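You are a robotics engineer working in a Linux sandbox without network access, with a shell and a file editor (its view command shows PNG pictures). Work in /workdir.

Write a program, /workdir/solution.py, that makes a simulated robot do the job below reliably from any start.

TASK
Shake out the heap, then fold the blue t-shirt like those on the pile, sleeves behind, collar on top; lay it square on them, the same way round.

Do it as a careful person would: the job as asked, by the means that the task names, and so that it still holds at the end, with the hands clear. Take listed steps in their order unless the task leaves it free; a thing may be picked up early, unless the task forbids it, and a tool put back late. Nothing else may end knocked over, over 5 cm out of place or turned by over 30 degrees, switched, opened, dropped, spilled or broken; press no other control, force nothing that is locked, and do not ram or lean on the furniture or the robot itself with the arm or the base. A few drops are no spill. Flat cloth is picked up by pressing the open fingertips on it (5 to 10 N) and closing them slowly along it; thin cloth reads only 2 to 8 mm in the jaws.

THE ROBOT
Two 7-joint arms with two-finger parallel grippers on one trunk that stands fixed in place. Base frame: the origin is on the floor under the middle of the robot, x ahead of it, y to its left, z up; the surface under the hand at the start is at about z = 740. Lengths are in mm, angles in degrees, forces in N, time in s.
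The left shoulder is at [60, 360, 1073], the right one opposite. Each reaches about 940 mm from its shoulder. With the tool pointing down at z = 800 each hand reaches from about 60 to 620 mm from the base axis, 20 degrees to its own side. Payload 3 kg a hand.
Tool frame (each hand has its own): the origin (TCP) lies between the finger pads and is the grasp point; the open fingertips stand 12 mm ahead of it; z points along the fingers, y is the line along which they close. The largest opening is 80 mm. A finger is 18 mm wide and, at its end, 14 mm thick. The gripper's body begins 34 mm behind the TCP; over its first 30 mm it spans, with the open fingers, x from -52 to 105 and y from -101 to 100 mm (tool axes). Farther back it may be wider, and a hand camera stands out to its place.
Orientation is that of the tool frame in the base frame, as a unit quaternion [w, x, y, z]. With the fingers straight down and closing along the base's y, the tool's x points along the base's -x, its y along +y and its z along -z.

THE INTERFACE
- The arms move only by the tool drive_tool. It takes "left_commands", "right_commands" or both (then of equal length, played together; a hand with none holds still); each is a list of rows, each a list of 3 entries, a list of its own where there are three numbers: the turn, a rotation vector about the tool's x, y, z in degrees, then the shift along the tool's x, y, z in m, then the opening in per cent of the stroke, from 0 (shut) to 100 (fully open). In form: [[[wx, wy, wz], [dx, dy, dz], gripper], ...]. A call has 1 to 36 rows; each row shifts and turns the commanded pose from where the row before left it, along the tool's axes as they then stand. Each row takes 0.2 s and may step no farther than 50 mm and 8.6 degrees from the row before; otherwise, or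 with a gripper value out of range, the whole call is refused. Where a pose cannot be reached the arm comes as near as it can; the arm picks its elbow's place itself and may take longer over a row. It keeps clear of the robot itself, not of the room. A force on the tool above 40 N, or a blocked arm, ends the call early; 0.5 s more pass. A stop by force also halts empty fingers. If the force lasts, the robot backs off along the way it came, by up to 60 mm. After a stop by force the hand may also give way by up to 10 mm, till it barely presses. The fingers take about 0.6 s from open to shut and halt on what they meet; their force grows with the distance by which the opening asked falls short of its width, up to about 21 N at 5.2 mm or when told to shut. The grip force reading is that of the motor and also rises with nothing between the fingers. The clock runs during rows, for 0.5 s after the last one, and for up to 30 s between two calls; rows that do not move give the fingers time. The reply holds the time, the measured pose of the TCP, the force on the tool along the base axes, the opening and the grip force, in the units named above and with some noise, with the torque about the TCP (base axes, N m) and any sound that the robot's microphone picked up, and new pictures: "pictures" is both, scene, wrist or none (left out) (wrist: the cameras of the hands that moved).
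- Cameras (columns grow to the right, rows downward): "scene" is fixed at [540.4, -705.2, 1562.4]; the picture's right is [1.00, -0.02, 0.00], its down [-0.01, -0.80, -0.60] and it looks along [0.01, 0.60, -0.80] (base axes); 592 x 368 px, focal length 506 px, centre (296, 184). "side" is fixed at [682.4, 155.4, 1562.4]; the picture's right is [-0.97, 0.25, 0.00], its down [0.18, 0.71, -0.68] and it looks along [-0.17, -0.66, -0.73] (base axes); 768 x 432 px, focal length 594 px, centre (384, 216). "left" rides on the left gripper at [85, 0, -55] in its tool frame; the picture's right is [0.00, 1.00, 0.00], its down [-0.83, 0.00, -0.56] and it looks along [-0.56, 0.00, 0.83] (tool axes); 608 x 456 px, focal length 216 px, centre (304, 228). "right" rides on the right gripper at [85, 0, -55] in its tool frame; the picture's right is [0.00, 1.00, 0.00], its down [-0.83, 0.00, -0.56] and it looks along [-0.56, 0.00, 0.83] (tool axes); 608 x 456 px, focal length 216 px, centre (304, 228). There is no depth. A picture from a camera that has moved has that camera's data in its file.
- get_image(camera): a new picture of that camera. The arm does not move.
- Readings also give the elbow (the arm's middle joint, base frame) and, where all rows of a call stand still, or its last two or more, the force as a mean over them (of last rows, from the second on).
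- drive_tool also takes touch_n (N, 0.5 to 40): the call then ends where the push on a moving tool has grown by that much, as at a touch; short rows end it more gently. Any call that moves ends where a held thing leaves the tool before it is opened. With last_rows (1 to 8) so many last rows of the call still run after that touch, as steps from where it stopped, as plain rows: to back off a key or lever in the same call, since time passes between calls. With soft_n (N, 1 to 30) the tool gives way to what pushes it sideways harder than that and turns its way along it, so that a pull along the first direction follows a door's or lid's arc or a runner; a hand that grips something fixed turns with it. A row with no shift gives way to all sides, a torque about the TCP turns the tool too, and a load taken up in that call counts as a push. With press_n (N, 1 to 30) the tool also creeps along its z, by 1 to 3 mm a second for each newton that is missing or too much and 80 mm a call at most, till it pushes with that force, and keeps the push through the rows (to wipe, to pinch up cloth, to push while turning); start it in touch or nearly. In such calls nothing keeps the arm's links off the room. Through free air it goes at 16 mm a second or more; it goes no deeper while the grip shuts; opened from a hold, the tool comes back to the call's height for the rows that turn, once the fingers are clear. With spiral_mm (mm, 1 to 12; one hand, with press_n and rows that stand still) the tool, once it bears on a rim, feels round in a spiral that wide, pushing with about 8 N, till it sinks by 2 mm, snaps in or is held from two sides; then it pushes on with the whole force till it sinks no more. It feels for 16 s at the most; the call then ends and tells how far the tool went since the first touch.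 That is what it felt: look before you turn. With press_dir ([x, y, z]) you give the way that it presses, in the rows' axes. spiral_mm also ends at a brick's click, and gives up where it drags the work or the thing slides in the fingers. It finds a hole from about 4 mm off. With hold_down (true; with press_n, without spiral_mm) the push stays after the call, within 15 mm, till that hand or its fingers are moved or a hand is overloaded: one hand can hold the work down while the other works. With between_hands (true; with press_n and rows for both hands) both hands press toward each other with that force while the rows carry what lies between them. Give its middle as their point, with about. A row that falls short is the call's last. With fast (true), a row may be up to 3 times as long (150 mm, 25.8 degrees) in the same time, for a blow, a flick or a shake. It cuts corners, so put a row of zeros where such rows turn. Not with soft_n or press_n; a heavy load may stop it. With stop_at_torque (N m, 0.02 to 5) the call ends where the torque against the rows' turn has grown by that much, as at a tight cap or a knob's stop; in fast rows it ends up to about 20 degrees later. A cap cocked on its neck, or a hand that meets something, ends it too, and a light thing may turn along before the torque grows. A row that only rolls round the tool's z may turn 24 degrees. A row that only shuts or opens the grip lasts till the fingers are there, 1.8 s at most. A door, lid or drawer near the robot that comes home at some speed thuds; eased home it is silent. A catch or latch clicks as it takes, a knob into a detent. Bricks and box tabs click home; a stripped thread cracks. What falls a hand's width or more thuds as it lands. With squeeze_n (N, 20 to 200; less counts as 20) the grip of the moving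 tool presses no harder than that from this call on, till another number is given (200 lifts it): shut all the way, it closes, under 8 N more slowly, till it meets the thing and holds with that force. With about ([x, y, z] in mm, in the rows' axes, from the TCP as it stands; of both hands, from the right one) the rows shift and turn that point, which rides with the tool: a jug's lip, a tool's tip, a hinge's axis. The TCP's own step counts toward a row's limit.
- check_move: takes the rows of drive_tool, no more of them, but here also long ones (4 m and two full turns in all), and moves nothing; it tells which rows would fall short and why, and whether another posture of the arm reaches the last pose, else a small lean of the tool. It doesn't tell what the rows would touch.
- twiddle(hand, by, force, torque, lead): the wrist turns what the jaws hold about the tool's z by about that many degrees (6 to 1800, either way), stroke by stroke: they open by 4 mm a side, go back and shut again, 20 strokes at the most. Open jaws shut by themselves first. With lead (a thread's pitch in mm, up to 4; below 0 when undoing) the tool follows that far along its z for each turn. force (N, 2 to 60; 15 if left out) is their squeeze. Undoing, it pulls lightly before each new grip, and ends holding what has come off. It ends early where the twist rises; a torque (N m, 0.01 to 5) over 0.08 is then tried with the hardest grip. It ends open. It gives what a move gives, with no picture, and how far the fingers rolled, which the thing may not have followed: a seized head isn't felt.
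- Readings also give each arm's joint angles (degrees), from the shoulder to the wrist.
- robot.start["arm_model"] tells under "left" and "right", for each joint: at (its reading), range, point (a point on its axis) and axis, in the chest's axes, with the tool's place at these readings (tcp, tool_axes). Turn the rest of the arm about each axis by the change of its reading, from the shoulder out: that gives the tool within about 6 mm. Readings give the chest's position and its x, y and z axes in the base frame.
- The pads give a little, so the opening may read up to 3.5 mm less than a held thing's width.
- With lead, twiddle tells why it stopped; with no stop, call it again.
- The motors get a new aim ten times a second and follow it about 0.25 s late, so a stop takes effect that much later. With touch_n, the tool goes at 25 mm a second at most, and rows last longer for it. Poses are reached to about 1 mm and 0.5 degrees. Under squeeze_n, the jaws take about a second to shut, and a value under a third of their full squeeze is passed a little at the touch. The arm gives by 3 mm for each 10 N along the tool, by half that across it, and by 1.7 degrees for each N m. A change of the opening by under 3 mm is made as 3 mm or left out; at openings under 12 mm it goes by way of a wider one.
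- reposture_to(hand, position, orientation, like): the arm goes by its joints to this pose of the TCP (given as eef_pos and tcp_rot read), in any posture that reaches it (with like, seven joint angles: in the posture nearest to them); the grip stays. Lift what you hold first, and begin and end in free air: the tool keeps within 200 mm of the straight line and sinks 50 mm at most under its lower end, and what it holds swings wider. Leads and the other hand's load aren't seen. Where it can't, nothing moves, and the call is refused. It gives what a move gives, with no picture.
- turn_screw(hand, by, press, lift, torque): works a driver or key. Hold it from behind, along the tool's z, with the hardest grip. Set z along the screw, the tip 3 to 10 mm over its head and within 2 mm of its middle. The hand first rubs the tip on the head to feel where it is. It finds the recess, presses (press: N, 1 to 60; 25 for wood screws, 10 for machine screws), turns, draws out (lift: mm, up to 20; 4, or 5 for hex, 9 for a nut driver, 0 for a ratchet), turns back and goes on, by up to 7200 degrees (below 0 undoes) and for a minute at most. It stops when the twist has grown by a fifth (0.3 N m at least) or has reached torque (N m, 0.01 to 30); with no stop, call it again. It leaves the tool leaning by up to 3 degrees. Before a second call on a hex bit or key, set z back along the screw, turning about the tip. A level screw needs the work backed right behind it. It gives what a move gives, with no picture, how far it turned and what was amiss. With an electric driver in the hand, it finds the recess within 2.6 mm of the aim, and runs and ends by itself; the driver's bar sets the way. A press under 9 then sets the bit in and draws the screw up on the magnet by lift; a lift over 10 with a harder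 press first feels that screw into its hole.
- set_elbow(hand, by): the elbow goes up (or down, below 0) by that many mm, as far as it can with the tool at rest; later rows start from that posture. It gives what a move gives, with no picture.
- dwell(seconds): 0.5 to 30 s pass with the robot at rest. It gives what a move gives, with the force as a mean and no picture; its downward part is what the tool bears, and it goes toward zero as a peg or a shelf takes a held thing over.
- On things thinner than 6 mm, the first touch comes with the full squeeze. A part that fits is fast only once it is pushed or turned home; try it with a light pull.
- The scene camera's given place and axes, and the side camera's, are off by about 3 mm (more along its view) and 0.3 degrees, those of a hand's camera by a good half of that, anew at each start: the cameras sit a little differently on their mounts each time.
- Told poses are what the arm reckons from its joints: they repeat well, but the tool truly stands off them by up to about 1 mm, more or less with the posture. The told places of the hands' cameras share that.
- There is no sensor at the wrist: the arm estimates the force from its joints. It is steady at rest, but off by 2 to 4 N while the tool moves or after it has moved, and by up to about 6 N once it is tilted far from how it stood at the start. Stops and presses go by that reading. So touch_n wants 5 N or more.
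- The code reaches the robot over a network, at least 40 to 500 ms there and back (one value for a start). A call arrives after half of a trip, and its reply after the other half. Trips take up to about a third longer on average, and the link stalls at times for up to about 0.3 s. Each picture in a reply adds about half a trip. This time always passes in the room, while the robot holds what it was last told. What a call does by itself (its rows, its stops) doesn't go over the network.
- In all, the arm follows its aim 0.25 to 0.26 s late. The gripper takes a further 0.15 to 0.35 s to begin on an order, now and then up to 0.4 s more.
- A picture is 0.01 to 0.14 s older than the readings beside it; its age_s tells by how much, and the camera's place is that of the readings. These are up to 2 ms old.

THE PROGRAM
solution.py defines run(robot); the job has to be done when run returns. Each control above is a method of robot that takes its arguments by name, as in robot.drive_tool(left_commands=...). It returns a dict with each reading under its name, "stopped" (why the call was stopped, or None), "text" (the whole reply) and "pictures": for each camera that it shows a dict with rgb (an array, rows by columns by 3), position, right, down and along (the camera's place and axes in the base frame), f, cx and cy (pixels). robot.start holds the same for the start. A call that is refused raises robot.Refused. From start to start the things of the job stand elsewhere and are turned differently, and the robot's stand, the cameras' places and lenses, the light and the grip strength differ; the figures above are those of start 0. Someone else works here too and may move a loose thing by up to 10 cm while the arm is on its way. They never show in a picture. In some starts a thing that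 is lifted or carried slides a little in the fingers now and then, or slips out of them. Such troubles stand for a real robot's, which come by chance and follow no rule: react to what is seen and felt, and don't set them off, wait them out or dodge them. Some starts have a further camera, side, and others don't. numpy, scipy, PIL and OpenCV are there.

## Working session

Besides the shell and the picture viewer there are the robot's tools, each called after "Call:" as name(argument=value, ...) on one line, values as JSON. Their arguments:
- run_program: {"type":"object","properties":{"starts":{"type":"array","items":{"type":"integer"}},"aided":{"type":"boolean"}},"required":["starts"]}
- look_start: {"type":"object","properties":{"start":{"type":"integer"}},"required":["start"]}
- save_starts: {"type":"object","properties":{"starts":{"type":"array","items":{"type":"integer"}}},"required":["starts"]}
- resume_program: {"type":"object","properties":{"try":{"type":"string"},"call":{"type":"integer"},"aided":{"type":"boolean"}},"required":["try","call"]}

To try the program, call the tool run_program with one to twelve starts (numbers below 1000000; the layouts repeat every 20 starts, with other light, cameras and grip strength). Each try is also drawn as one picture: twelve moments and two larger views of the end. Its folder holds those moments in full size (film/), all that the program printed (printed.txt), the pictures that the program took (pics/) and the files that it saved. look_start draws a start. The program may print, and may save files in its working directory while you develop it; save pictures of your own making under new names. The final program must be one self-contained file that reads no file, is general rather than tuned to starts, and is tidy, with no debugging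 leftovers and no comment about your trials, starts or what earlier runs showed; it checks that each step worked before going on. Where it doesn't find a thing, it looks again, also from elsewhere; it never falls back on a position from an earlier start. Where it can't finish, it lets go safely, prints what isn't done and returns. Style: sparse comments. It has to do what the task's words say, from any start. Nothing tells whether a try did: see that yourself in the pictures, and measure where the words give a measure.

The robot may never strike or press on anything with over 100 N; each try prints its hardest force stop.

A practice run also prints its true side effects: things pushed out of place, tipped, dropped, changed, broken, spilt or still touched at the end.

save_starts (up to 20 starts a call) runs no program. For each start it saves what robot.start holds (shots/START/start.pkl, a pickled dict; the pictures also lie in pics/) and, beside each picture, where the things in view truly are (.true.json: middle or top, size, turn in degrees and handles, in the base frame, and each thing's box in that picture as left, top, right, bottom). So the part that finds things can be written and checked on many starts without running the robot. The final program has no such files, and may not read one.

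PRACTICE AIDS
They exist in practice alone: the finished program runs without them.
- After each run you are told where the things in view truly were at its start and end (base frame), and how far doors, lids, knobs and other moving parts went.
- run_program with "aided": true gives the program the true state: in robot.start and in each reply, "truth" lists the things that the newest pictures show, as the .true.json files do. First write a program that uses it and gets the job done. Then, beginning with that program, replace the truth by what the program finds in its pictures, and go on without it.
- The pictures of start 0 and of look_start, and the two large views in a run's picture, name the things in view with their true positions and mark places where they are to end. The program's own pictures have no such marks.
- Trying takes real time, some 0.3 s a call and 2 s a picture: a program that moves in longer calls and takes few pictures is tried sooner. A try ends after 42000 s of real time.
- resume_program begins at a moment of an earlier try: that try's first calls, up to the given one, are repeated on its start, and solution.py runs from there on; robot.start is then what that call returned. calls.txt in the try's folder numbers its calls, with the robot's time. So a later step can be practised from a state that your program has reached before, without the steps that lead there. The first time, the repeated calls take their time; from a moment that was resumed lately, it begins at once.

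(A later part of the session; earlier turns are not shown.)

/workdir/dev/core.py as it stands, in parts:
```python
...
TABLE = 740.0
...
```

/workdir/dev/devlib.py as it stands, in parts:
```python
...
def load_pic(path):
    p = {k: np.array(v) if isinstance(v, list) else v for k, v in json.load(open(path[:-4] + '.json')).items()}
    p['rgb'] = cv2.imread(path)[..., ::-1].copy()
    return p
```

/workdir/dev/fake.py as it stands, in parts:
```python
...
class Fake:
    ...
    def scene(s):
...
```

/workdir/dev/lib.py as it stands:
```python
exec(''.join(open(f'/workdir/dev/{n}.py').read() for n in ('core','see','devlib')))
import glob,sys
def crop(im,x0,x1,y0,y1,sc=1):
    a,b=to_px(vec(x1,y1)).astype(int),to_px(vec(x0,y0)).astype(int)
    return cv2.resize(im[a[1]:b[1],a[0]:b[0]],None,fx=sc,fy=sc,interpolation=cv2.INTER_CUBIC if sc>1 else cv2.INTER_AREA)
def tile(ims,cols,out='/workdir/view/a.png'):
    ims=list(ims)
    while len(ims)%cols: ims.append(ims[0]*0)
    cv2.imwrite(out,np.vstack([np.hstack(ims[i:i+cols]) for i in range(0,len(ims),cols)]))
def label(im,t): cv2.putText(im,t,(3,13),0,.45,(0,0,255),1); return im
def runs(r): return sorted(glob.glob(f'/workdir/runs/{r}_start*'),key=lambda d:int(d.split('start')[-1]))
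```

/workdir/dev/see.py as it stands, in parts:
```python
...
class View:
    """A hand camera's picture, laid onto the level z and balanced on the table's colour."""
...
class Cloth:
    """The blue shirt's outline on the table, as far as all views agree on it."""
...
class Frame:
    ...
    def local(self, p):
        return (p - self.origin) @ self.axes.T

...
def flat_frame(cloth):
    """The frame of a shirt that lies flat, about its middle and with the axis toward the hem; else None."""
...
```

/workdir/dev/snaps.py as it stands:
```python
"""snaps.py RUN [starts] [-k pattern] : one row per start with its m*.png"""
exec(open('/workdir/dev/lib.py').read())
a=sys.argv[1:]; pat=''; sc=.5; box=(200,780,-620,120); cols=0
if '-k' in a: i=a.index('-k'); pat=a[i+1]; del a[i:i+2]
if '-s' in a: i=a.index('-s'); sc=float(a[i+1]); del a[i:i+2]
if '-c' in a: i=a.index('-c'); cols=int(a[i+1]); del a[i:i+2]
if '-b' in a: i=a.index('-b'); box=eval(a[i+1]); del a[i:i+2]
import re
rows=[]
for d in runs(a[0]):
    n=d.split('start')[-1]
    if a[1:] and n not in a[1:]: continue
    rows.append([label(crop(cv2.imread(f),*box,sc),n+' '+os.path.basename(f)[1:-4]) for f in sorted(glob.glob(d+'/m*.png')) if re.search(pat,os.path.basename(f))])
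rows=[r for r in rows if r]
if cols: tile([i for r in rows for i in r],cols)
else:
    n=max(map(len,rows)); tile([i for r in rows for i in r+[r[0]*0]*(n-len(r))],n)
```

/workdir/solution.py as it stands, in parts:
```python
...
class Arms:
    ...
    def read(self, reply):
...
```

```bash
cd /workdir; ls -la --time-style=full-iso runs/008_start324/{solution.py,film.png} runs/009_start282/{solution.py,film.png}; for d in runs/008_start324 runs/009_start282; do sed 's/j3 [-0-9]* //g' $d/log.txt | cut -c1-230; done; cat > dev/endsheet.py <<'E'
"""endsheet.py RUN... : half snap, scene pictures of the carry, last wrist picture"""
exec(open('/workdir/dev/lib.py').read())
rows=[]
for d in [d for r in sys.argv[1:] for d in (runs(r) if len(r)==3 else ['/workdir/runs/'+r])]:
    row=[]
    for f in sorted(glob.glob(d+'/m*half.png'))[-1:]: row.append(label(crop(cv2.imread(f),330,660,-380,-50,1.6),d[-8:]))
    for f in sorted(glob.glob(d+'/pics/*scene.png'))[-4:]: row.append(cv2.resize(cv2.imread(f)[0:220,230:410],None,fx=1.2,fy=1.2,interpolation=cv2.INTER_CUBIC))
    for f in sorted(glob.glob(d+'/m*end.png'))[-1:]: row.append(crop(cv2.imread(f),440,770,-60,290,1.6))
    rows.append(np.hstack([np.pad(i,((0,266-i.shape[0]),(0,0),(0,0))) for i in row]))
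w=max(r.shape[1] for r in rows)
cv2.imwrite('/workdir/view/a.png',np.vstack([np.pad(r,((0,0),(0,w-r.shape[1]),(0,0))) for r in rows]))
E
python3 dev/endsheet.py 008 009
```

```text
-rw-r--r-- 1 agent agent 1543565 1970-01-01 00:00:00.000000000 +0000 runs/008_start324/film.png
-rw-r--r-- 1 agent agent   41260 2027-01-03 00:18:20.108195564 +0000 runs/008_start324/solution.py
-rw-r--r-- 1 agent agent 1627515 1970-01-01 00:00:00.000000000 +0000 runs/009_start282/film.png
-rw-r--r-- 1 agent agent   41260 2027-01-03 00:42:46.318119354 +0000 runs/009_start282/solution.py
keys ['stopped', 'text', 'time', 'left_eef_pos', 'left_tcp_rot', 'left_ft_force', 'left_torque', 'left_finger_gap', 'left_gripper_force', 'left_joint angles', 'left_elbow', 'right_eef_pos', 'right_tcp_rot', 'right_ft_force', 'righ
  #1 [197.4 real 965] n=10 l [604, 159, 1080, 0, 0, 0] err [-1, -1, 0] gap 49.5 F [-2, 1, 0] | r [400, -300, 1180, 0, 0, 0] err [0, 0, 0] gap 50.3 F [0, 1, 1]  
  #   truth [[[677, -172, 754], [667, -208, 757], [394, -148, 762], [434, -261, 752]], [302, -210, 742], 774]
pile [593.4, 129.7] 5.5 215.4 174.8 basket [754.0, -91.0] lane -216.0
  #2 [199.0 real 967] n=4 l [604, 161, 1080, 0, 0, 0] err [0, 1, 0] gap 49.5 F [-1, 0, 1] | r [400, -300, 1180, 0, 0, 0] err [0, 0, 0] gap 50.3 F [0, 2, 1]  
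  #3 [203.4 real 970] n=15 l [690, -128, 859, -87, 0, -6] err [-1, -1, 1] gap 35.5 F [-2, 0, 1] | r [697, -261, 857, 93, 0, 6] err [-1, -2, -1] gap 36.4 F [1, 3, 0]  
shift 3.0
shift 3.0
  #4 [205.7 real 975] n=5 l [691, -127, 763, -87, 0, -4] err [0, 0, 0] gap 35.5 F [-2, 0, 1] | r [698, -259, 763, 93, 0, 6] err [0, 0, 0] gap 36.4 F [0, 3, 1]  
  #   truth [[[676, -165, 754], [667, -208, 758], [394, -148, 762], [434, -261, 752]], [302, -210, 742], 771]
  #5 [207.0 real 986] n=4 l [691, -128, 757, -87, 0, -4] err [0, -1, -6] gap 35.7 F [-3, 1, 6] | r [698, -258, 758, 93, 0, 6] err [0, 1, -5] gap 36.6 F [0, 1, 5] {'press_n': 8} 
  #   truth [[[681, -176, 754], [668, -208, 757], [394, -148, 762], [434, -261, 752]], [302, -210, 742], 771]
  #6 [208.4 real 998] n=4 l [691, -128, 757, -87, 0, -4] err [0, 0, 0] gap 35.5 F [-2, 1, 8] | r [698, -258, 758, 93, 0, 6] err [0, 0, 0] gap 36.7 F [-1, 0, 8] {'press_n': 8} 
  #   truth [[[681, -176, 753], [668, -208, 757], [394, -148, 762], [434, -261, 752]], [302, -210, 742], 771]
  #7 [214.8 real 1053] n=5 l [691, -129, 757, -87, 0, -4] err [0, -1, 1] gap 8.2 F [-4, 0, 7] | r [698, -258, 758, 93, 0, 6] err [0, 0, 0] gap 4.2 F [0, 0, 9]  
  #   truth [[[686, -174, 754], [678, -207, 758], [406, -151, 762], [444, -263, 752]], [311, -213, 742], 771]
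  #8 [217.2 real 1074] n=9 l [642, -130, 961, -87, 0, -6] err [1, 0, -3] gap 4.9 F [-1, -1, 0] | r [647, -261, 958, 93, 0, 6] err [-1, 1, -6] gap 4.2 F [0, 1, -1]  
  #   truth [[[645, -175, 958], [637, -208, 931], [463, -146, 763], [503, -256, 753]], [369, -211, 742], 975]
neck -148.9 -5.0 -214.8
  #9 [220.6 real 1102] n=13 l [410, -142, 800, -87, 0, -6] err [15, 2, 24] gap 4.9 F [-2, 0, 0] | r [407, -277, 784, 93, 0, 6] err [6, 0, 8] gap 4.2 F [0, 3, 0]  
     TEXT ['left hand out of reach, approached as far as the arm can: row 12 (row 12: the arm would meet the other arm; short by 20.0 mm and 0.0 degrees)', [[9.5, 46.9, 45.1, 112.9, -49.3, 36.4, -1.7], [2.0, 12.7, 14.5, 161.3, 28.
  #   truth [[[413, -187, 798], [401, -222, 764], [458, -144, 753], [504, -255, 751]], [370, -211, 742], 815]
  #10 [221.6 real 1111] n=3 l [402, -143, 788, -87, 0, -6] err [8, 1, 12] gap 4.9 F [-1, -1, 1] | r [403, -276, 778, 93, 0, 6] err [2, 0, 2] gap 4.2 F [-1, 3, 0]  
     TEXT ['left hand out of reach, approached as far as the arm can: row 2 (row 2: the arm would meet the other arm; short by 7.0 mm and 0.0 degrees)', [[11.0, 47.7, 43.7, 113.1, -50.5, 35.2, -0.3], [0.9, 13.9, 16.0, 161.5, 29.5,
  #   truth [[[406, -188, 786], [398, -221, 756], [455, -144, 751], [503, -255, 751]], [370, -211, 742], 802]
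  #11 [230.2 real 1176] n=14 l [374, -144, 897, -87, 0, -6] err [6, 1, -2] gap 50.0 F [0, 1, 0] | r [366, -278, 898, 93, -3, 6] err [-2, 0, 0] gap 50.2 F [-1, 2, -1]  
  #   truth [[[368, -194, 748], [396, -221, 753], [457, -144, 753], [503, -255, 751]], [370, -211, 742], 786]
  #12 [233.7 real 1178] n=15 l [604, 161, 1081, 0, 0, 0] err [-1, 1, 1] gap 50.0 F [-1, 0, 0] | r [400, -300, 1180, 0, 0, 0] err [0, 0, 0] gap 50.2 F [0, 3, 0]  
  #reposture left [-34.6, 9.4, 57.5, 110.3, -8.9, 65.3, 26.7] [20.1, 20.0, 0.0, 120.0, 0.0, 40.0, 20.6]
  #reposture left [19.6, 5.4, 0.6, 110.1, -0.3, 65.1, 20.8] 236.3
pack [466.4, -205.7] 3.1 213.4 179.2 9.4
  #14 [240.3 real 1182] n=15 l [552, -132, 862, -87, 0, -6] err [1, -1, 0] gap 40.0 F [-1, 1, 1] | r [559, -264, 861, 93, 0, 6] err [0, -1, -1] gap 40.1 F [-1, 2, 0]  
shift 5.0
shift 5.0
  #15 [242.0 real 1188] n=5 l [552, -131, 768, -87, -4, -6] err [1, 0, 1] gap 40.0 F [-2, 0, 0] | r [559, -263, 768, 93, -5, 6] err [0, 0, 1] gap 40.1 F [1, 2, 0]  
  #   truth [[[368, -193, 748], [396, -222, 753], [457, -144, 753], [503, -255, 749]], [370, -211, 742], 786]
  #16 [243.4 real 1202] n=4 l [551, -132, 760, -87, -4, -6] err [-1, -1, -8] gap 40.1 F [0, 0, 6] | r [558, -263, 760, 93, -5, 6] err [0, 0, -7] gap 40.3 F [1, 2, 5] {'press_n': 8} 
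  #   truth [[[368, -193, 748], [397, -223, 754], [457, -144, 753], [503, -254, 748]], [370, -211, 742], 786]
  #17 [244.7 real 1218] n=4 l [551, -132, 759, -87, -4, -6] err [0, 0, 0] gap 40.1 F [0, 0, 7] | r [558, -262, 759, 93, -5, 6] err [0, 0, -1] gap 40.1 F [1, 2, 7] {'press_n': 8} 
  #   truth [[[368, -193, 748], [397, -223, 754], [457, -144, 753], [503, -254, 747]], [370, -211, 742], 786]
  #18 [246.9 real 1248] n=5 l [551, -134, 761, -87, -4, -7] err [0, -2, 2] gap 6.6 F [-1, -1, 8] | r [558, -262, 761, 93, -5, 5] err [1, 1, 1] gap 7.0 F [0, 3, 10]  
  #   truth [[[375, -191, 750], [406, -224, 755], [467, -143, 754], [511, -253, 749]], [380, -209, 742], 789]
  #19 [249.8 real 1283] n=12 l [482, -135, 1039, -87, 0, -6] err [1, 0, -4] gap 6.0 F [-2, -1, -1] | r [487, -269, 1039, 93, 0, 6] err [-1, -2, -4] gap 6.6 F [2, 3, 0]  
  #   truth [[[465, -157, 825], [482, -232, 865], [476, -144, 929], [494, -255, 967]], [496, -198, 833], 1049]
  #20 [253.7 real 1322] n=16 l [725, 207, 1020, -84, 24, -6] err [1, -1, 2] gap 6.0 F [-1, -1, 0] | r [736, 77, 1018, 96, 18, 18] err [0, 0, 0] gap 6.6 F [2, 1, 0]  
  #   truth [[[726, 182, 804], [743, 113, 838], [729, 198, 911], [755, 92, 949]], [762, 148, 816], 1032]
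  #21 [256.0 real 1345] n=8 l [659, 201, 958, -83, 0, -6] err [1, -1, 0] gap 5.8 F [0, 1, 0] | r [672, 70, 958, 96, 0, 6] err [1, -1, 0] gap 6.6 F [0, 2, -1]  
  #   truth [[[708, 199, 771], [700, 91, 783], [661, 192, 845], [684, 84, 882]], [718, 145, 765], 968]
  #22 [258.9 real 1380] n=11 l [495, 187, 814, -83, 0, -6] err [0, 1, 2] gap 6.1 F [1, 0, 5] | r [507, 55, 813, 97, 0, 6] err [-1, 0, 1] gap 6.6 F [1, 3, 1]  
  #   truth [[[680, 196, 794], [652, 81, 789], [582, 188, 796], [562, 78, 806]], [674, 144, 791], 824]
  #23 [263.1 real 1425] n=10 l [494, 187, 922, -83, 0, -6] err [0, 0, -2] gap 50.0 F [-1, 0, -1] | r [507, 55, 924, 97, 0, 6] err [0, 0, 0] gap 49.6 F [2, 1, -2]  
  #   truth [[[680, 197, 789], [656, 80, 787], [584, 188, 795], [567, 78, 805]], [678, 142, 786], 823]
  #24 [266.9 real 1428] n=16 l [575, 129, 1079, 0, 0, 0] err [1, -1, -1] gap 50.0 F [-2, 0, 0] | r [398, -299, 1181, 0, 0, 0] err [-2, 1, 1] gap 49.6 F [1, 4, 0]  
top [-13.6, 0.3] -0.9 222.7 190.9 4.9
keys ['stopped', 'text', 'time', 'left_eef_pos', 'left_tcp_rot', 'left_ft_force', 'left_torque', 'left_finger_gap', 'left_gripper_force', 'left_joint angles', 'left_elbow', 'right_eef_pos', 'right_tcp_rot', 'right_ft_force', 'righ
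  #1 [272.5 real 1088] n=10 l [605, 160, 1079, 0, 0, 0] err [0, 0, -1] gap 49.3 F [0, -1, 1] | r [401, -299, 1180, 0, 0, 0] err [1, 1, 0] gap 50.0 F [0, -2, -1]  
  #   truth [[[710, -191, 750], [721, -241, 751], [435, -183, 763], [441, -248, 753]], [309, -224, 742], 773]
pile [586.4, 99.8] 7.8 214.1 174.3 basket [764.0, -77.0] lane -213.9
  #2 [274.8 real 1090] n=4 l [605, 160, 1080, 0, 0, 0] err [0, 0, 0] gap 49.3 F [2, -2, 0] | r [400, -300, 1180, 0, 0, 0] err [0, 0, 0] gap 50.0 F [0, -1, -1]  
  #3 [279.6 real 1093] n=15 l [714, -152, 858, -89, 9, -9] err [1, 1, 0] gap 35.3 F [1, -1, 1] | r [716, -285, 858, 91, 0, 6] err [1, 0, 0] gap 36.0 F [0, 0, -1]  
shift 4.2
shift 5.0
  #4 [282.8 real 1102] n=5 l [713, -153, 764, -89, 1, -28] err [0, 0, 1] gap 35.3 F [2, 0, 0] | r [715, -285, 763, 91, 0, 6] err [0, -1, 0] gap 36.0 F [2, 0, -1]  
  #   truth [[[710, -194, 752], [721, -241, 751], [435, -183, 763], [441, -248, 753]], [309, -224, 742], 773]
  #5 [284.8 real 1115] n=4 l [714, -158, 759, -89, 1, -28] err [1, -5, -5] gap 35.3 F [1, 1, 6] | r [716, -284, 755, 91, 0, 6] err [1, 1, -8] gap 36.4 F [0, -1, 10] {'press_n': 8} 
  #   truth [[[711, -201, 754], [721, -240, 751], [435, -183, 763], [441, -248, 753]], [309, -224, 742], 773]
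  #6 [286.6 real 1127] n=4 l [714, -158, 758, -89, 1, -28] err [0, 0, 0] gap 35.7 F [1, 1, 8] | r [716, -284, 755, 91, 0, 6] err [0, 0, 0] gap 36.4 F [1, -1, 8] {'press_n': 8} 
  #7 [293.3 real 1178] n=5 l [714, -160, 758, -89, 1, -28] err [0, -1, 0] gap 7.7 F [0, -1, 9] | r [716, -284, 755, 91, 0, 6] err [0, 0, 0] gap 3.8 F [-1, 1, 9]  
  #   truth [[[717, -207, 755], [723, -257, 770], [448, -187, 763], [454, -252, 753]], [320, -227, 742], 772]
  #8 [296.4 real 1199] n=10 l [662, -155, 958, -89, 0, -6] err [-1, -2, -6] gap 4.5 F [1, -2, 0] | r [665, -286, 960, 91, 0, 6] err [0, 0, -4] gap 3.8 F [0, 1, -2]  
  #   truth [[[655, -205, 950], [669, -257, 970], [503, -183, 762], [511, -248, 754]], [377, -224, 743], 972]
neck -155.9 0.3 -222.2
  #9 [300.5 real 1227] n=13 l [403, -159, 776, -89, 1, -6] err [1, -1, 0] gap 4.5 F [2, -3, 2] | r [404, -290, 776, 90, 0, 6] err [0, 1, 0] gap 3.8 F [0, 1, -1]  
  #   truth [[[392, -208, 761], [398, -259, 786], [496, -184, 761], [508, -248, 753]], [376, -223, 744], 788]
  #10 [305.1 real 1256] n=14 l [368, -159, 886, -90, 0, -6] err [1, 1, -1] gap 50.4 F [2, -1, 1] | r [369, -291, 886, 90, -3, 6] err [0, -1, 0] gap 50.0 F [-1, -2, -1]  
  #   truth [[[382, -207, 744], [365, -256, 749], [499, -183, 760], [509, -248, 753]], [376, -223, 743], 789]
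  #11 [309.1 real 1259] n=15 l [604, 161, 1080, 0, 0, 0] err [-1, 1, 0] gap 50.4 F [1, -2, 1] | r [402, -299, 1180, 0, 0, 0] err [2, 1, 0] gap 50.0 F [1, 0, -2]  
pack [470.9, -220.0] 0.4 210.5 192.0 10.6
  #12 [314.8 real 1262] n=15 l [562, -154, 861, -90, 0, -6] err [0, 1, -1] gap 40.6 F [2, 0, 1] | r [563, -287, 861, 90, 0, 6] err [0, 0, -1] gap 39.9 F [0, 0, -1]  
shift 7.0
shift 1.8
  #13 [317.2 real 1268] n=5 l [561, -155, 768, -90, -5, -6] err [0, 0, 1] gap 40.6 F [2, -2, 2] | r [562, -287, 768, 90, -5, 6] err [-1, 0, 1] gap 39.9 F [0, -1, 0]  
  #   truth [[[382, -207, 745], [366, -256, 749], [499, -184, 761], [509, -248, 753]], [376, -223, 743], 781]
  #14 [319.0 real 1283] n=4 l [560, -156, 761, -90, -5, -6] err [0, 0, -6] gap 40.2 F [2, -1, 2] | r [562, -287, 759, 90, -5, 6] err [0, 0, -9] gap 40.2 F [-1, -2, 6] {'press_n': 8} 
  #   truth [[[382, -207, 745], [366, -256, 749], [500, -184, 760], [509, -248, 752]], [376, -223, 743], 781]
  #15 [320.9 real 1302] n=4 l [560, -156, 759, -90, -5, -6] err [0, 0, -2] gap 40.2 F [3, -1, 6] | r [561, -287, 758, 90, -5, 6] err [0, 0, 0] gap 40.2 F [0, -2, 9] {'press_n': 8} 
  #   truth [[[383, -207, 745], [366, -256, 749], [500, -184, 759], [509, -248, 752]], [376, -223, 743], 781]
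  #16 [322.7 real 1314] n=4 l [561, -156, 759, -90, -5, -6] err [0, 0, -1] gap 40.6 F [2, 0, 8] | r [561, -287, 758, 90, -5, 6] err [0, 0, 0] gap 40.2 F [-1, -3, 8] {'press_n': 8} 
  #17 [325.5 real 1342] n=5 l [560, -157, 761, -90, -5, -6] err [-1, -1, 2] gap 6.3 F [0, 0, 11] | r [562, -286, 760, 90, -5, 6] err [0, 0, 2] gap 6.6 F [-1, -1, 13]  
  #   truth [[[390, -207, 744], [379, -264, 748], [505, -184, 759], [515, -248, 753]], [384, -227, 742], 780]
  #18 [328.9 real 1380] n=12 l [491, -154, 1034, -90, 0, -6] err [0, 1, -6] gap 5.9 F [2, -1, 0] | r [492, -288, 1035, 90, 0, 6] err [0, -1, -5] gap 6.3 F [0, 0, -1]  
  #   truth [[[476, -154, 831], [464, -288, 831], [474, -185, 952], [493, -250, 962]], [501, -226, 826], 1042]
  #19 [334.4 real 1431] n=15 l [711, 184, 1015, -83, 21, -3] err [-1, 0, -1] gap 5.6 F [2, -2, 0] | r [730, 52, 1014, 98, 0, 24] err [0, 0, -1] gap 6.3 F [-1, 1, -2]  
  #   truth [[[713, 186, 806], [699, 68, 813], [702, 152, 931], [733, 94, 944]], [746, 118, 809], 1027]
  #20 [337.4 real 1462] n=7 l [647, 175, 955, -83, 0, -6] err [0, 0, 0] gap 5.6 F [3, -1, 1] | r [666, 44, 956, 97, 0, 6] err [1, 0, 0] gap 6.3 F [0, 0, 0]  
  #   truth [[[682, 205, 770], [685, 53, 783], [626, 135, 867], [663, 80, 877]], [707, 112, 754], 963]
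  #21 [341.3 real 1510] n=11 l [487, 154, 813, -84, 0, -6] err [0, 1, 1] gap 5.9 F [4, 0, 4] | r [504, 23, 813, 97, 0, 6] err [-1, 1, 1] gap 6.3 F [1, 0, 0]  
  #   truth [[[651, 210, 792], [642, 39, 795], [559, 129, 786], [557, 67, 798]], [674, 105, 783], 820]
  #22 [345.7 real 1550] n=10 l [486, 153, 923, -84, 0, -6] err [-1, -1, 0] gap 49.7 F [1, -2, 0] | r [503, 22, 923, 97, 0, 6] err [-1, 0, 0] gap 50.4 F [0, 0, 0]  
  #   truth [[[656, 211, 789], [644, 39, 790], [560, 129, 787], [561, 66, 800]], [679, 105, 783], 820]
  #23 [349.9 real 1553] n=16 l [568, 100, 1079, 0, 0, 0] err [2, 0, -1] gap 49.7 F [2, -1, 1] | r [402, -300, 1180, 0, 0, 0] err [2, 0, 0] gap 50.4 F [1, -2, -1]  
  #reposture left [-41.0, 10.8, 71.4, 112.4, -11.2, 64.8, 34.9] [27.1, 20.0, 0.0, 120.0, 0.0, 40.0, 27.0]
  #reposture left [25.3, 3.6, 1.8, 112.8, -0.2, 63.7, 27.0] 353.6
top [-8.5, 3.2] 4.1 226.6 206.5 4.6
```

View /workdir/view/a.png

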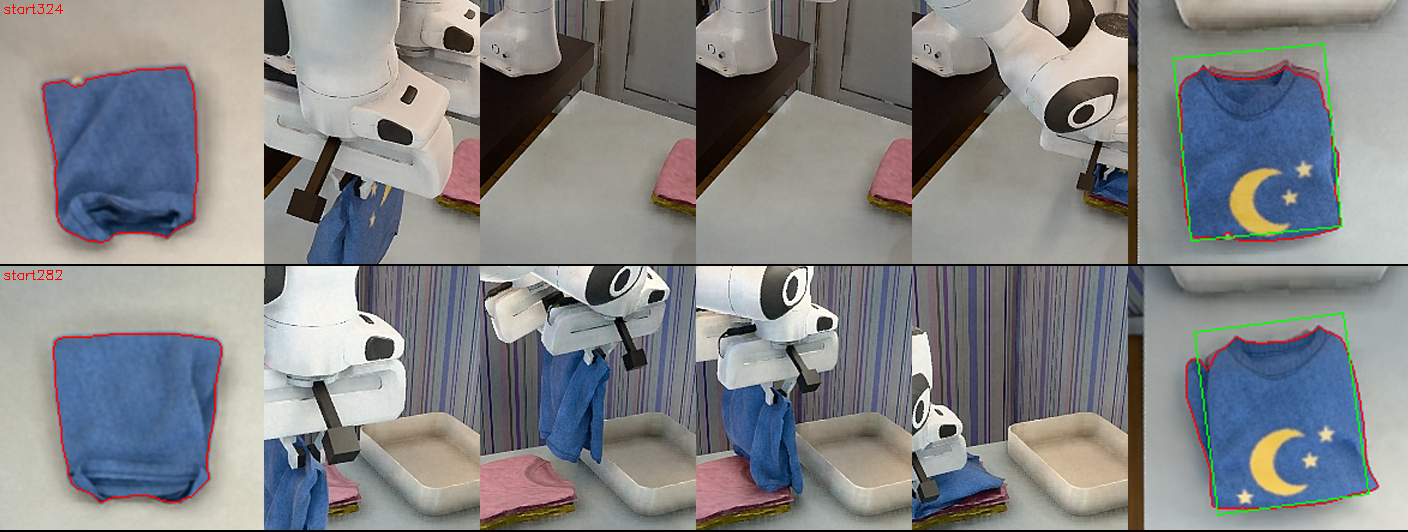

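```bash
cd /workdir; cat > dev/t_strip.py <<'E'
exec(open('/workdir/dev/lib.py').read())
def log(*a): pass
for d in runs(sys.argv[1]):
    if sys.argv[2:] and d.split('start')[-1] not in sys.argv[2:]: continue
    cl=[]
    for f in sorted(glob.glob(d+'/pics/*right.png'))[2:]:
        p=load_pic(f)
        if abs(p['position'][2]-1235)>5 or abs(p['position'][0]-315)>8 or abs(p['position'][1]+300)>8: continue
        try: cl.append(Cloth(View(p,TABLE+6)))
        except Mishap: pass
    k=max([i for i,c in enumerate(cl) if c.area>125e3],default=None)
    if k is None: continue
    fr=flat_frame(cl[k])
    if not fr: continue
    print(d[-3:],'origin',fr.origin.round(),'angle %.1f'%fr.angle)
    for c in cl[k:k+5]:
        p=fr.local(c.edge); u0,u1=p[:,0].min(),p[:,0].max()
        if u1-u0<380: break
        us=np.r_[u0+12,u0+45,u0+90,u0+150,u0+210,u0+270,u0+330,u1-25]
        s=[p[abs(p[:,0]-u)<5,1] for u in us]
        print('   u %4.0f %4.0f  L'%(u0,u1),*['%4.0f'%x.max() for x in s],'  R',*['%4.0f'%x.min() for x in s], '  W',*(['%4.0f'%np.ptp(x) for x in s] if np.ptp(p[:,1])<260 else []))
E
python3 dev/t_strip.py 007 240 282 324 366 408
```

```text
240 origin [ 512. -237.] angle 6.1
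   u -221  225  L   67  117  163  210  165  161  154  161   R  -64 -140 -225 -199 -146 -150 -154 -151   W
   u -219  229  L   70  117  157  215  173  114   92   78   R  -62 -138 -221 -201 -143 -144 -146 -140   W
   u -219  229  L   68   92   95   98  102  100   94   78   R  -62 -138 -221 -201 -143 -144 -146 -141   W
   u -217  234  L   70   94   95   99  102  102  100   92   R  -63 -116 -165 -203  -95  -77  -66  -53   W
   u -215  234  L   68   92   99  103  104  103   99   92   R  -55  -74  -85  -80  -79  -75  -66  -53   W  123  166  183  183  183  178  166  145
324 origin [ 497. -210.] angle 1.6
   u -212  213  L   67  128  195  218  158  159  157  159   R  -65 -148 -227 -210 -154 -156 -157 -157   W
   u -206  222  L   71  120  175  236  180  118  103   81   R  -69 -150 -225 -210 -152 -154 -152 -151   W
   u -206  222  L   69   84   95   98   98   96   99   81   R  -67 -148 -225 -210 -152 -154 -152 -149   W
   u -206  226  L   69   84   95   98   98   98  103   95   R  -75 -148 -223 -210 -142 -124 -105  -73   W
   u -205  225  L   67   82   93   98  100  100  103   95   R  -69  -80  -79  -81  -78  -78  -79  -71   W  136  162  172  178  178  178  182  166
```

```bash
cd /workdir; sed -i 's/if c.area>125e3\]/if c.area>125e3 and flat_frame(c)]/' dev/t_strip.py; python3 dev/t_strip.py 007 282 366 408; python3 dev/snaps.py 007 345 456 408 -k 'layout|drag|heap' -s 0.55 -b '(200,800,-760,80)' -c 6
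```

```text
282 origin [ 506. -222.] angle 0.8
   u -216  221  L   68  150  235  212  158  157  158  163   R  -78 -138 -225 -206 -158 -157 -158 -155   W
   u -210  233  L   72  134  191  220  132  117   98   83   R  -76 -136 -181 -206 -151 -149 -148 -143   W
   u -209  229  L   70   86   89   92   96   99   98   83   R  -74 -136 -183 -206 -151 -149 -148 -143   W
   u -208  239  L   70   84   89   90   94   97   98   83   R  -76 -128 -177 -222 -114 -103  -96  -87   W
   u -208  239  L   68   84   91   94   94   97   98   85   R  -72  -84  -93  -98 -101 -101  -98  -87   W  140  168  184  192  194  198  196  172
366 origin [ 521. -203.] angle 1.0
   u -211  218  L   82  138  189  206  161  160  157  164   R  -76 -160 -233 -208 -153 -154 -157 -156   W
   u -209  224  L   84  138  187  234  145  120  105   92   R  -74 -152 -229 -208 -147 -146 -145 -142   W
   u -209  226  L   82   92   93   96  101  106  107   92   R  -72 -152 -229 -208 -147 -146 -145 -142   W
   u -210  229  L   78   88   91   96  103  112  117  114   R  -56 -112 -165 -216 -161  -86  -57  -33   W
   u -210  229  L   90   98  105  114  117  118  119  112   R  -58  -66  -75  -74  -71  -66  -55  -35   W  148  164  180  188  188  184  174  146
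408 origin [ 499. -241.] angle 3.1
   u -213  224  L   82  144  212  199  166  163  159  160   R  -72 -154 -231 -208 -155 -156 -160 -162   W
   u -207  233  L   84  136  198  199  160  130  101   84   R  -75 -156 -231 -206 -151 -151 -152 -152   W
   u -207  233  L   70   78   84   88   93   94  101   84   R  -73 -154 -231 -204 -151 -151 -152 -152   W
```

View /workdir/view/a.png

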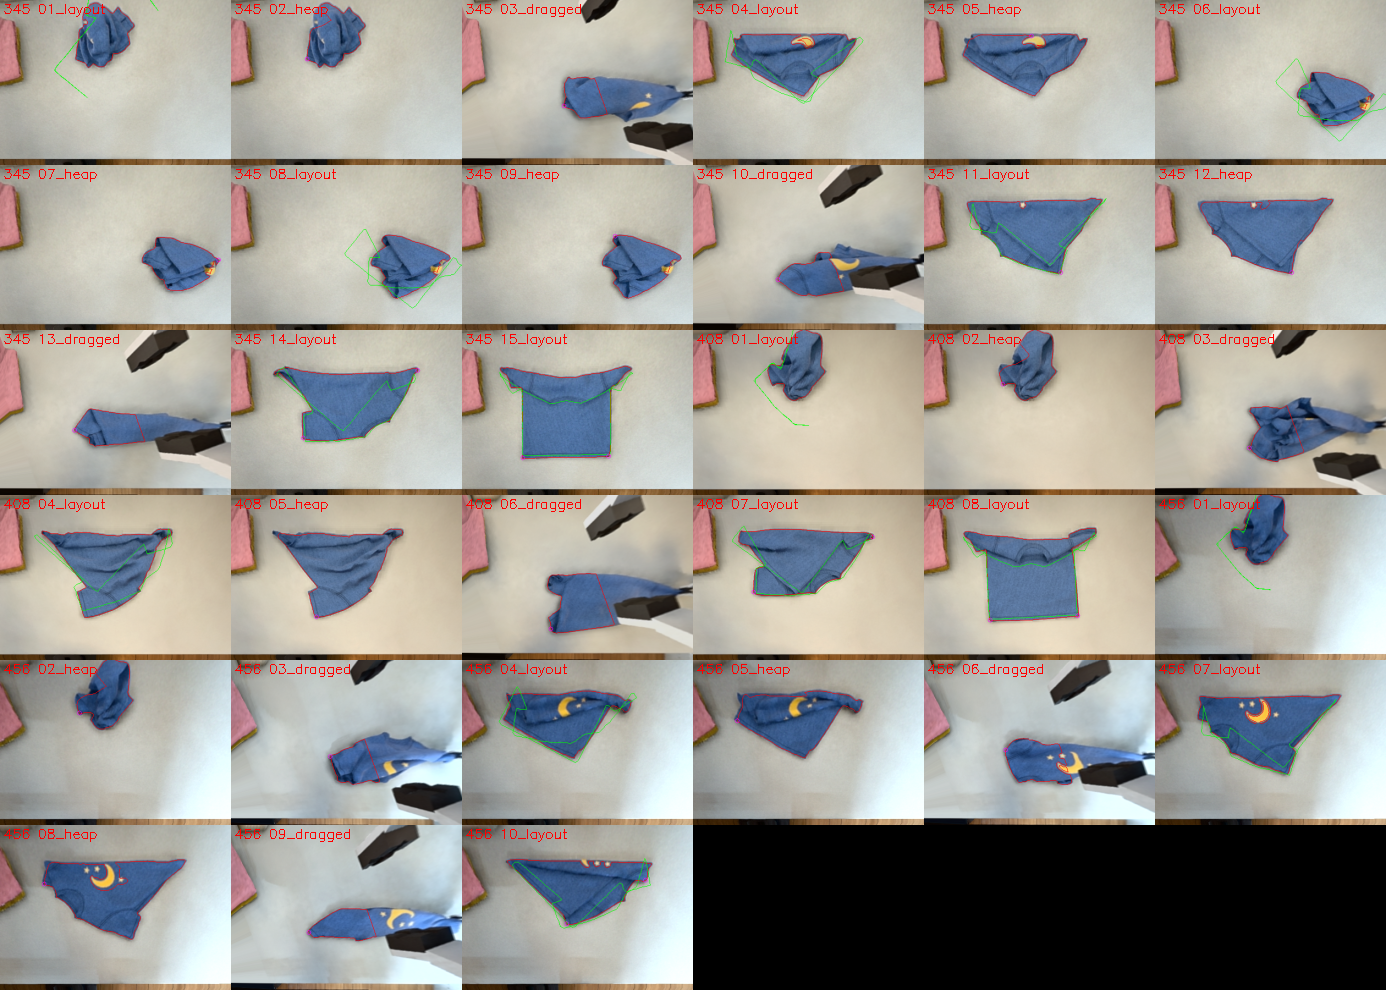

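```bash
cd /workdir; f(){ echo "== $1"; awk '/^print 0.0/ {buf=""} {buf=buf"\n"$0} /^strip/ {print buf; exit}' runs/007_start$1/log.txt | grep -v 'TEXT \["\(left\|right\) joints\|^shift\| l \[43' | sed 's/ real [0-9]*//; s/err \[[^]]*\]//; s/j3 [-0-9]* //; s/{.*}//' | awk '/truth/ {printf "   T %s %s %s %s %s %s | %s %s %s %s %s %s | %s %s", $3,$4,$5,$6,$7,$8,$9,$10,$11,$12,$13,$14,$15,$16; next} {printf "\n%s", $0}' | tr -d '[],' | cut -c1-170; }; f 366; f 324
```

```text
== 366


print 0.0
  #62 194.4 n=15 r 721 -49 854 0 0 0  gap 27.9 F -2 0 -2  
  #63 196.1 n=5 r 720 -50 760 1 14 0  gap 27.9 F 0 -2 -2     T 723 -37 742 715 -339 742 | 400 -439 748 424 20 750 | 321 -196
  #64 197.5 n=4 r 723 -49 756 1 14 0  gap 28.2 F -3 -2 7     T 727 -37 742 715 -338 742 | 400 -439 748 424 20 750 | 321 -196
  #65 198.9 n=4 r 723 -49 756 1 14 0  gap 28.2 F -3 -2 7  
  #66 201.7 n=5 r 724 -50 756 1 14 0  gap 3.4 F -2 -1 8     T 732 -49 741 718 -325 742 | 407 -439 750 424 20 750 | 321 -197
  #67 204.2 n=9 r 715 -162 762 1 0 0  gap 3.4 F -1 0 -2     T 718 -161 745 718 -325 742 | 407 -439 750 441 24 743 | 322 -196
  #68 213.0 n=14 r 712 -202 872 1 0 0  gap 50.5 F 0 0 -2     T 715 -182 759 718 -325 742 | 407 -439 750 440 24 743 | 321 -196
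sleeve 1 -67.7 217.1 2.4
  #70 220.0 n=13 r 452 15 855 0 0 0  gap 28.5 F 0 -1 -1  
  #71 221.7 n=5 r 453 15 759 1 0 0  gap 28.5 F -1 -1 1     T 715 -182 759 718 -325 742 | 407 -439 750 440 24 741 | 321 -196
  #72 223.6 n=4 r 453 15 755 1 0 0  gap 27.6 F -2 -1 8  
  #73 226.2 n=5 r 453 14 755 1 0 0  gap 2.8 F -1 -2 8     T 717 -179 758 718 -325 742 | 407 -439 750 440 14 741 | 322 -196
  #74 229.6 n=14 r 454 -237 762 1 0 0  gap 2.8 F -1 0 -1     T 711 -186 760 718 -325 742 | 407 -439 750 440 -237 748 | 322 -196
  #75 234.0 n=15 r 453 -287 872 1 0 0  gap 49.9 F -1 0 -4     T 711 -186 760 718 -325 742 | 407 -439 750 444 -259 757 | 322 -196
  #77 240.5 n=13 r 709 -323 854 0 0 0  gap 27.9 F 0 0 -2  
  #78 242.2 n=5 r 711 -322 758 0 0 0  gap 27.9 F 0 1 0     T 711 -186 760 716 -325 741 | 407 -439 750 444 -259 757 | 322 -196
  #79 243.7 n=4 r 713 -322 756 0 0 0  gap 27.9 F -2 0 9     T 711 -185 760 717 -325 741 | 407 -439 750 444 -259 757 | 322 -196
  #80 246.5 n=5 r 713 -322 756 1 0 0  gap 3.1 F -1 -2 8     T 717 -188 760 714 -323 740 | 408 -439 750 445 -260 757 | 322 -197
  #81 248.7 n=8 r 702 -210 763 1 0 0  gap 3.1 F 0 -2 1     T 718 -186 759 704 -211 747 | 452 -425 750 445 -260 756 | 324 -202
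  #82 252.9 n=14 r 700 -170 873 1 0 0  gap 49.9 F -1 0 -2     T 721 -139 760 707 -196 750 | 459 -422 750 446 -259 757 | 324 -203
sleeve -1 -57.9 -200.3 10.8
  #84 259.5 n=11 r 466 -402 854 0 0 0  gap 27.9 F 0 -1 -2  
  #85 261.2 n=5 r 465 -404 758 1 0 0  gap 27.9 F -1 -1 -1     T 721 -139 760 707 -196 750 | 458 -424 742 446 -259 757 | 324 -203
  #86 262.6 n=4 r 466 -404 755 1 0 0  gap 27.9 F -2 -1 3     T 721 -139 760 707 -196 750 | 459 -424 741 446 -259 757 | 324 -203
  #87 269.0 n=5 r 466 -404 755 1 0 0  gap 2.2 F -1 1 7     T 721 -140 760 706 -200 750 | 460 -411 741 448 -260 757 | 326 -208
  #88 272.2 n=13 r 463 -177 762 1 0 0  gap 2.2 F 0 -1 0     T 721 -141 760 706 -200 750 | 459 -184 747 448 -255 756 | 325 -206
  #89 276.7 n=15 r 462 -127 873 1 0 0  gap 50.2 F 0 1 -3     T 720 -144 760 706 -200 750 | 463 -165 756 447 -232 755 | 325 -202
strip 530.0 -179.5 5.1 435.6 183.9 3.7
== 324


print 0.0
  #33 98.9 n=14 r 686 -60 852 1 0 0  gap 28.2 F -1 2 0  
  #34 100.6 n=5 r 687 -60 760 1 0 0  gap 28.2 F -1 1 0     T 680 -55 761 669 -356 757 | 384 -440 746 384 12 749 | 294 -209
  #35 101.9 n=4 r 688 -59 756 1 0 -1  gap 28.4 F -2 2 9     T 683 -55 757 669 -356 757 | 384 -440 746 384 12 749 | 294 -209
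  #36 103.9 n=5 r 689 -59 756 1 0 0  gap 3.6 F 0 1 8     T 682 -60 761 675 -347 757 | 391 -440 746 383 12 749 | 295 -210
  #37 106.1 n=8 r 682 -170 763 2 0 0  gap 3.4 F 2 2 4     T 675 -172 769 675 -347 757 | 390 -440 746 422 10 747 | 300 -206
  #38 119.0 n=14 r 680 -212 872 2 0 0  gap 50.3 F 0 1 0     T 671 -204 749 674 -349 757 | 391 -440 746 422 10 747 | 300 -205
sleeve 1 -59.4 217.8 2.1
  #40 125.9 n=13 r 434 9 855 1 0 0  gap 28.4 F -1 3 0  
  #41 127.5 n=5 r 433 8 759 1 0 0  gap 28.4 F -1 2 1     T 671 -204 749 674 -349 757 | 391 -440 746 421 10 747 | 300 -205
  #42 129.9 n=4 r 434 8 754 1 0 0  gap 27.9 F -2 1 9     T 671 -204 749 674 -349 757 | 391 -440 746 420 7 747 | 301 -205
  #43 131.9 n=5 r 435 8 755 1 0 0  gap 2.4 F -2 1 9     T 670 -204 748 674 -349 757 | 391 -440 746 420 8 748 | 303 -203
  #44 135.2 n=14 r 439 -246 762 1 0 0  gap 2.4 F 0 2 0     T 670 -204 748 674 -349 757 | 391 -440 746 423 -246 756 | 302 -205
  #45 139.6 n=15 r 440 -296 873 2 0 0  gap 50.3 F 1 2 -1     T 670 -204 748 674 -349 757 | 391 -440 746 431 -261 753 | 302 -205
  #47 145.9 n=13 r 683 -337 854 1 0 0  gap 28.2 F 1 2 0  
  #48 147.5 n=5 r 683 -340 760 1 0 0  gap 28.2 F 0 1 0     T 670 -204 748 673 -352 747 | 391 -440 746 431 -261 753 | 302 -205
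  #49 148.9 n=4 r 684 -339 756 1 0 0  gap 28.2 F -2 1 7     T 671 -204 748 674 -351 743 | 391 -440 746 431 -261 753 | 302 -205
  #50 155.3 n=5 r 684 -339 756 1 1 0  gap 3.2 F -2 3 8     T 675 -205 748 675 -340 743 | 391 -440 745 432 -261 753 | 302 -205
  #51 157.4 n=8 r 672 -228 763 1 0 0  gap 3.1 F -1 3 2     T 675 -205 747 662 -229 750 | 394 -439 746 432 -261 753 | 302 -205
  #52 161.6 n=14 r 670 -189 873 1 0 0  gap 50.2 F 0 2 -1     T 678 -171 754 669 -214 757 | 394 -439 745 432 -261 753 | 302 -205
sleeve -1 -95.0 -213.7 0.0
  #54 168.1 n=11 r 408 -425 855 1 0 0  gap 28.1 F 0 2 1  
  #55 169.7 n=5 r 408 -424 758 1 0 0  gap 28.1 F 0 2 0     T 678 -171 754 669 -214 757 | 394 -438 741 432 -261 753 | 302 -205
  #56 171.1 n=4 r 408 -424 755 1 0 0  gap 28.1 F -2 1 7     T 678 -171 754 669 -214 757 | 393 -439 740 432 -261 753 | 302 -205
  #57 172.5 n=4 r 408 -425 755 1 0 0  gap 28.1 F -1 2 7  
  #58 175.4 n=5 r 409 -424 755 2 1 0  gap 3.6 F 0 4 9     T 677 -172 754 664 -213 760 | 394 -428 741 434 -262 753 | 303 -210
  #59 178.8 n=14 r 401 -182 765 1 0 0  gap 3.4 F 0 1 2     T 677 -172 754 667 -208 757 | 390 -190 751 433 -257 755 | 303 -210
  #60 192.0 n=15 r 400 -132 876 1 0 0  gap 50.3 F 1 3 -2     T 677 -172 754 667 -208 757 | 394 -148 762 434 -261 752 | 302 -210
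strip 507.0 -200.3 2.9 431.1 176.7 3.0
```

```bash
cd /workdir; ls runs/008_start324/film runs/008_start324/pics | tr '\n' ' '; python3 - <<'E'
import cv2,numpy as np,glob
a=[]
for d in ('008_start324','009_start282'):
    im=cv2.imread(f'/workdir/runs/{d}/film.png'); 
    fs=sorted(glob.glob(f'/workdir/runs/{d}/film/*'))
    print(fs[-3:], cv2.imread(fs[-1]).shape)
    l=sorted(glob.glob(f'/workdir/runs/{d}/pics/*left.png'))
    r=sorted(glob.glob(f'/workdir/runs/{d}/pics/*right.png'))
    a.append(np.hstack([cv2.resize(cv2.imread(f),(456,342)) for f in (l[-4],r[-4],l[-1])]))
cv2.imwrite('/workdir/view/a.png',np.vstack(a))
E
```

```text
runs/008_start324/film: 00_0s.png 01_23s.png 02_44s.png 03_66s.png 04_88s.png 05_106s.png 06_126s.png 07_155s.png 08_192s.png 09_230s.png 10_254s.png 11_267s.png  runs/008_start324/pics: 085_left.json 085_left.png 085_right.json 085_right.png 086_left.json 086_left.png 086_right.json 086_right.png 087_left.json 087_left.png 087_right.json 087_right.png 088_left.json 088_left.png 088_right.json 088_right.png 095_left.json 095_left.png 095_right.json 095_right.png 100_left.json 100_left.png 100_right.json 100_right.png 102_left.json 102_left.png 102_right.json 102_right.png 108_left.json 108_left.png 108_right.json 108_right.png 108_scene.json 108_scene.png 109_left.json 109_left.png 109_right.json 109_right.png 109_scene.json 109_scene.png 110_left.json 110_left.png 110_right.json 110_right.png 110_scene.json 110_scene.png 111_left.json 111_left.png 111_right.json 111_right.png 111_scene.json 111_scene.png 113_left.json 113_left.png 113_right.json 113_right.png ['/workdir/runs/008_start324/film/09_230s.png', '/workdir/runs/008_start324/film/10_254s.png', '/workdir/runs/008_start324/film/11_267s.png'] (400, 640, 3)
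['/workdir/runs/009_start282/film/09_285s.png', '/workdir/runs/009_start282/film/10_334s.png', '/workdir/runs/009_start282/film/11_354s.png'] (400, 640, 3)
```

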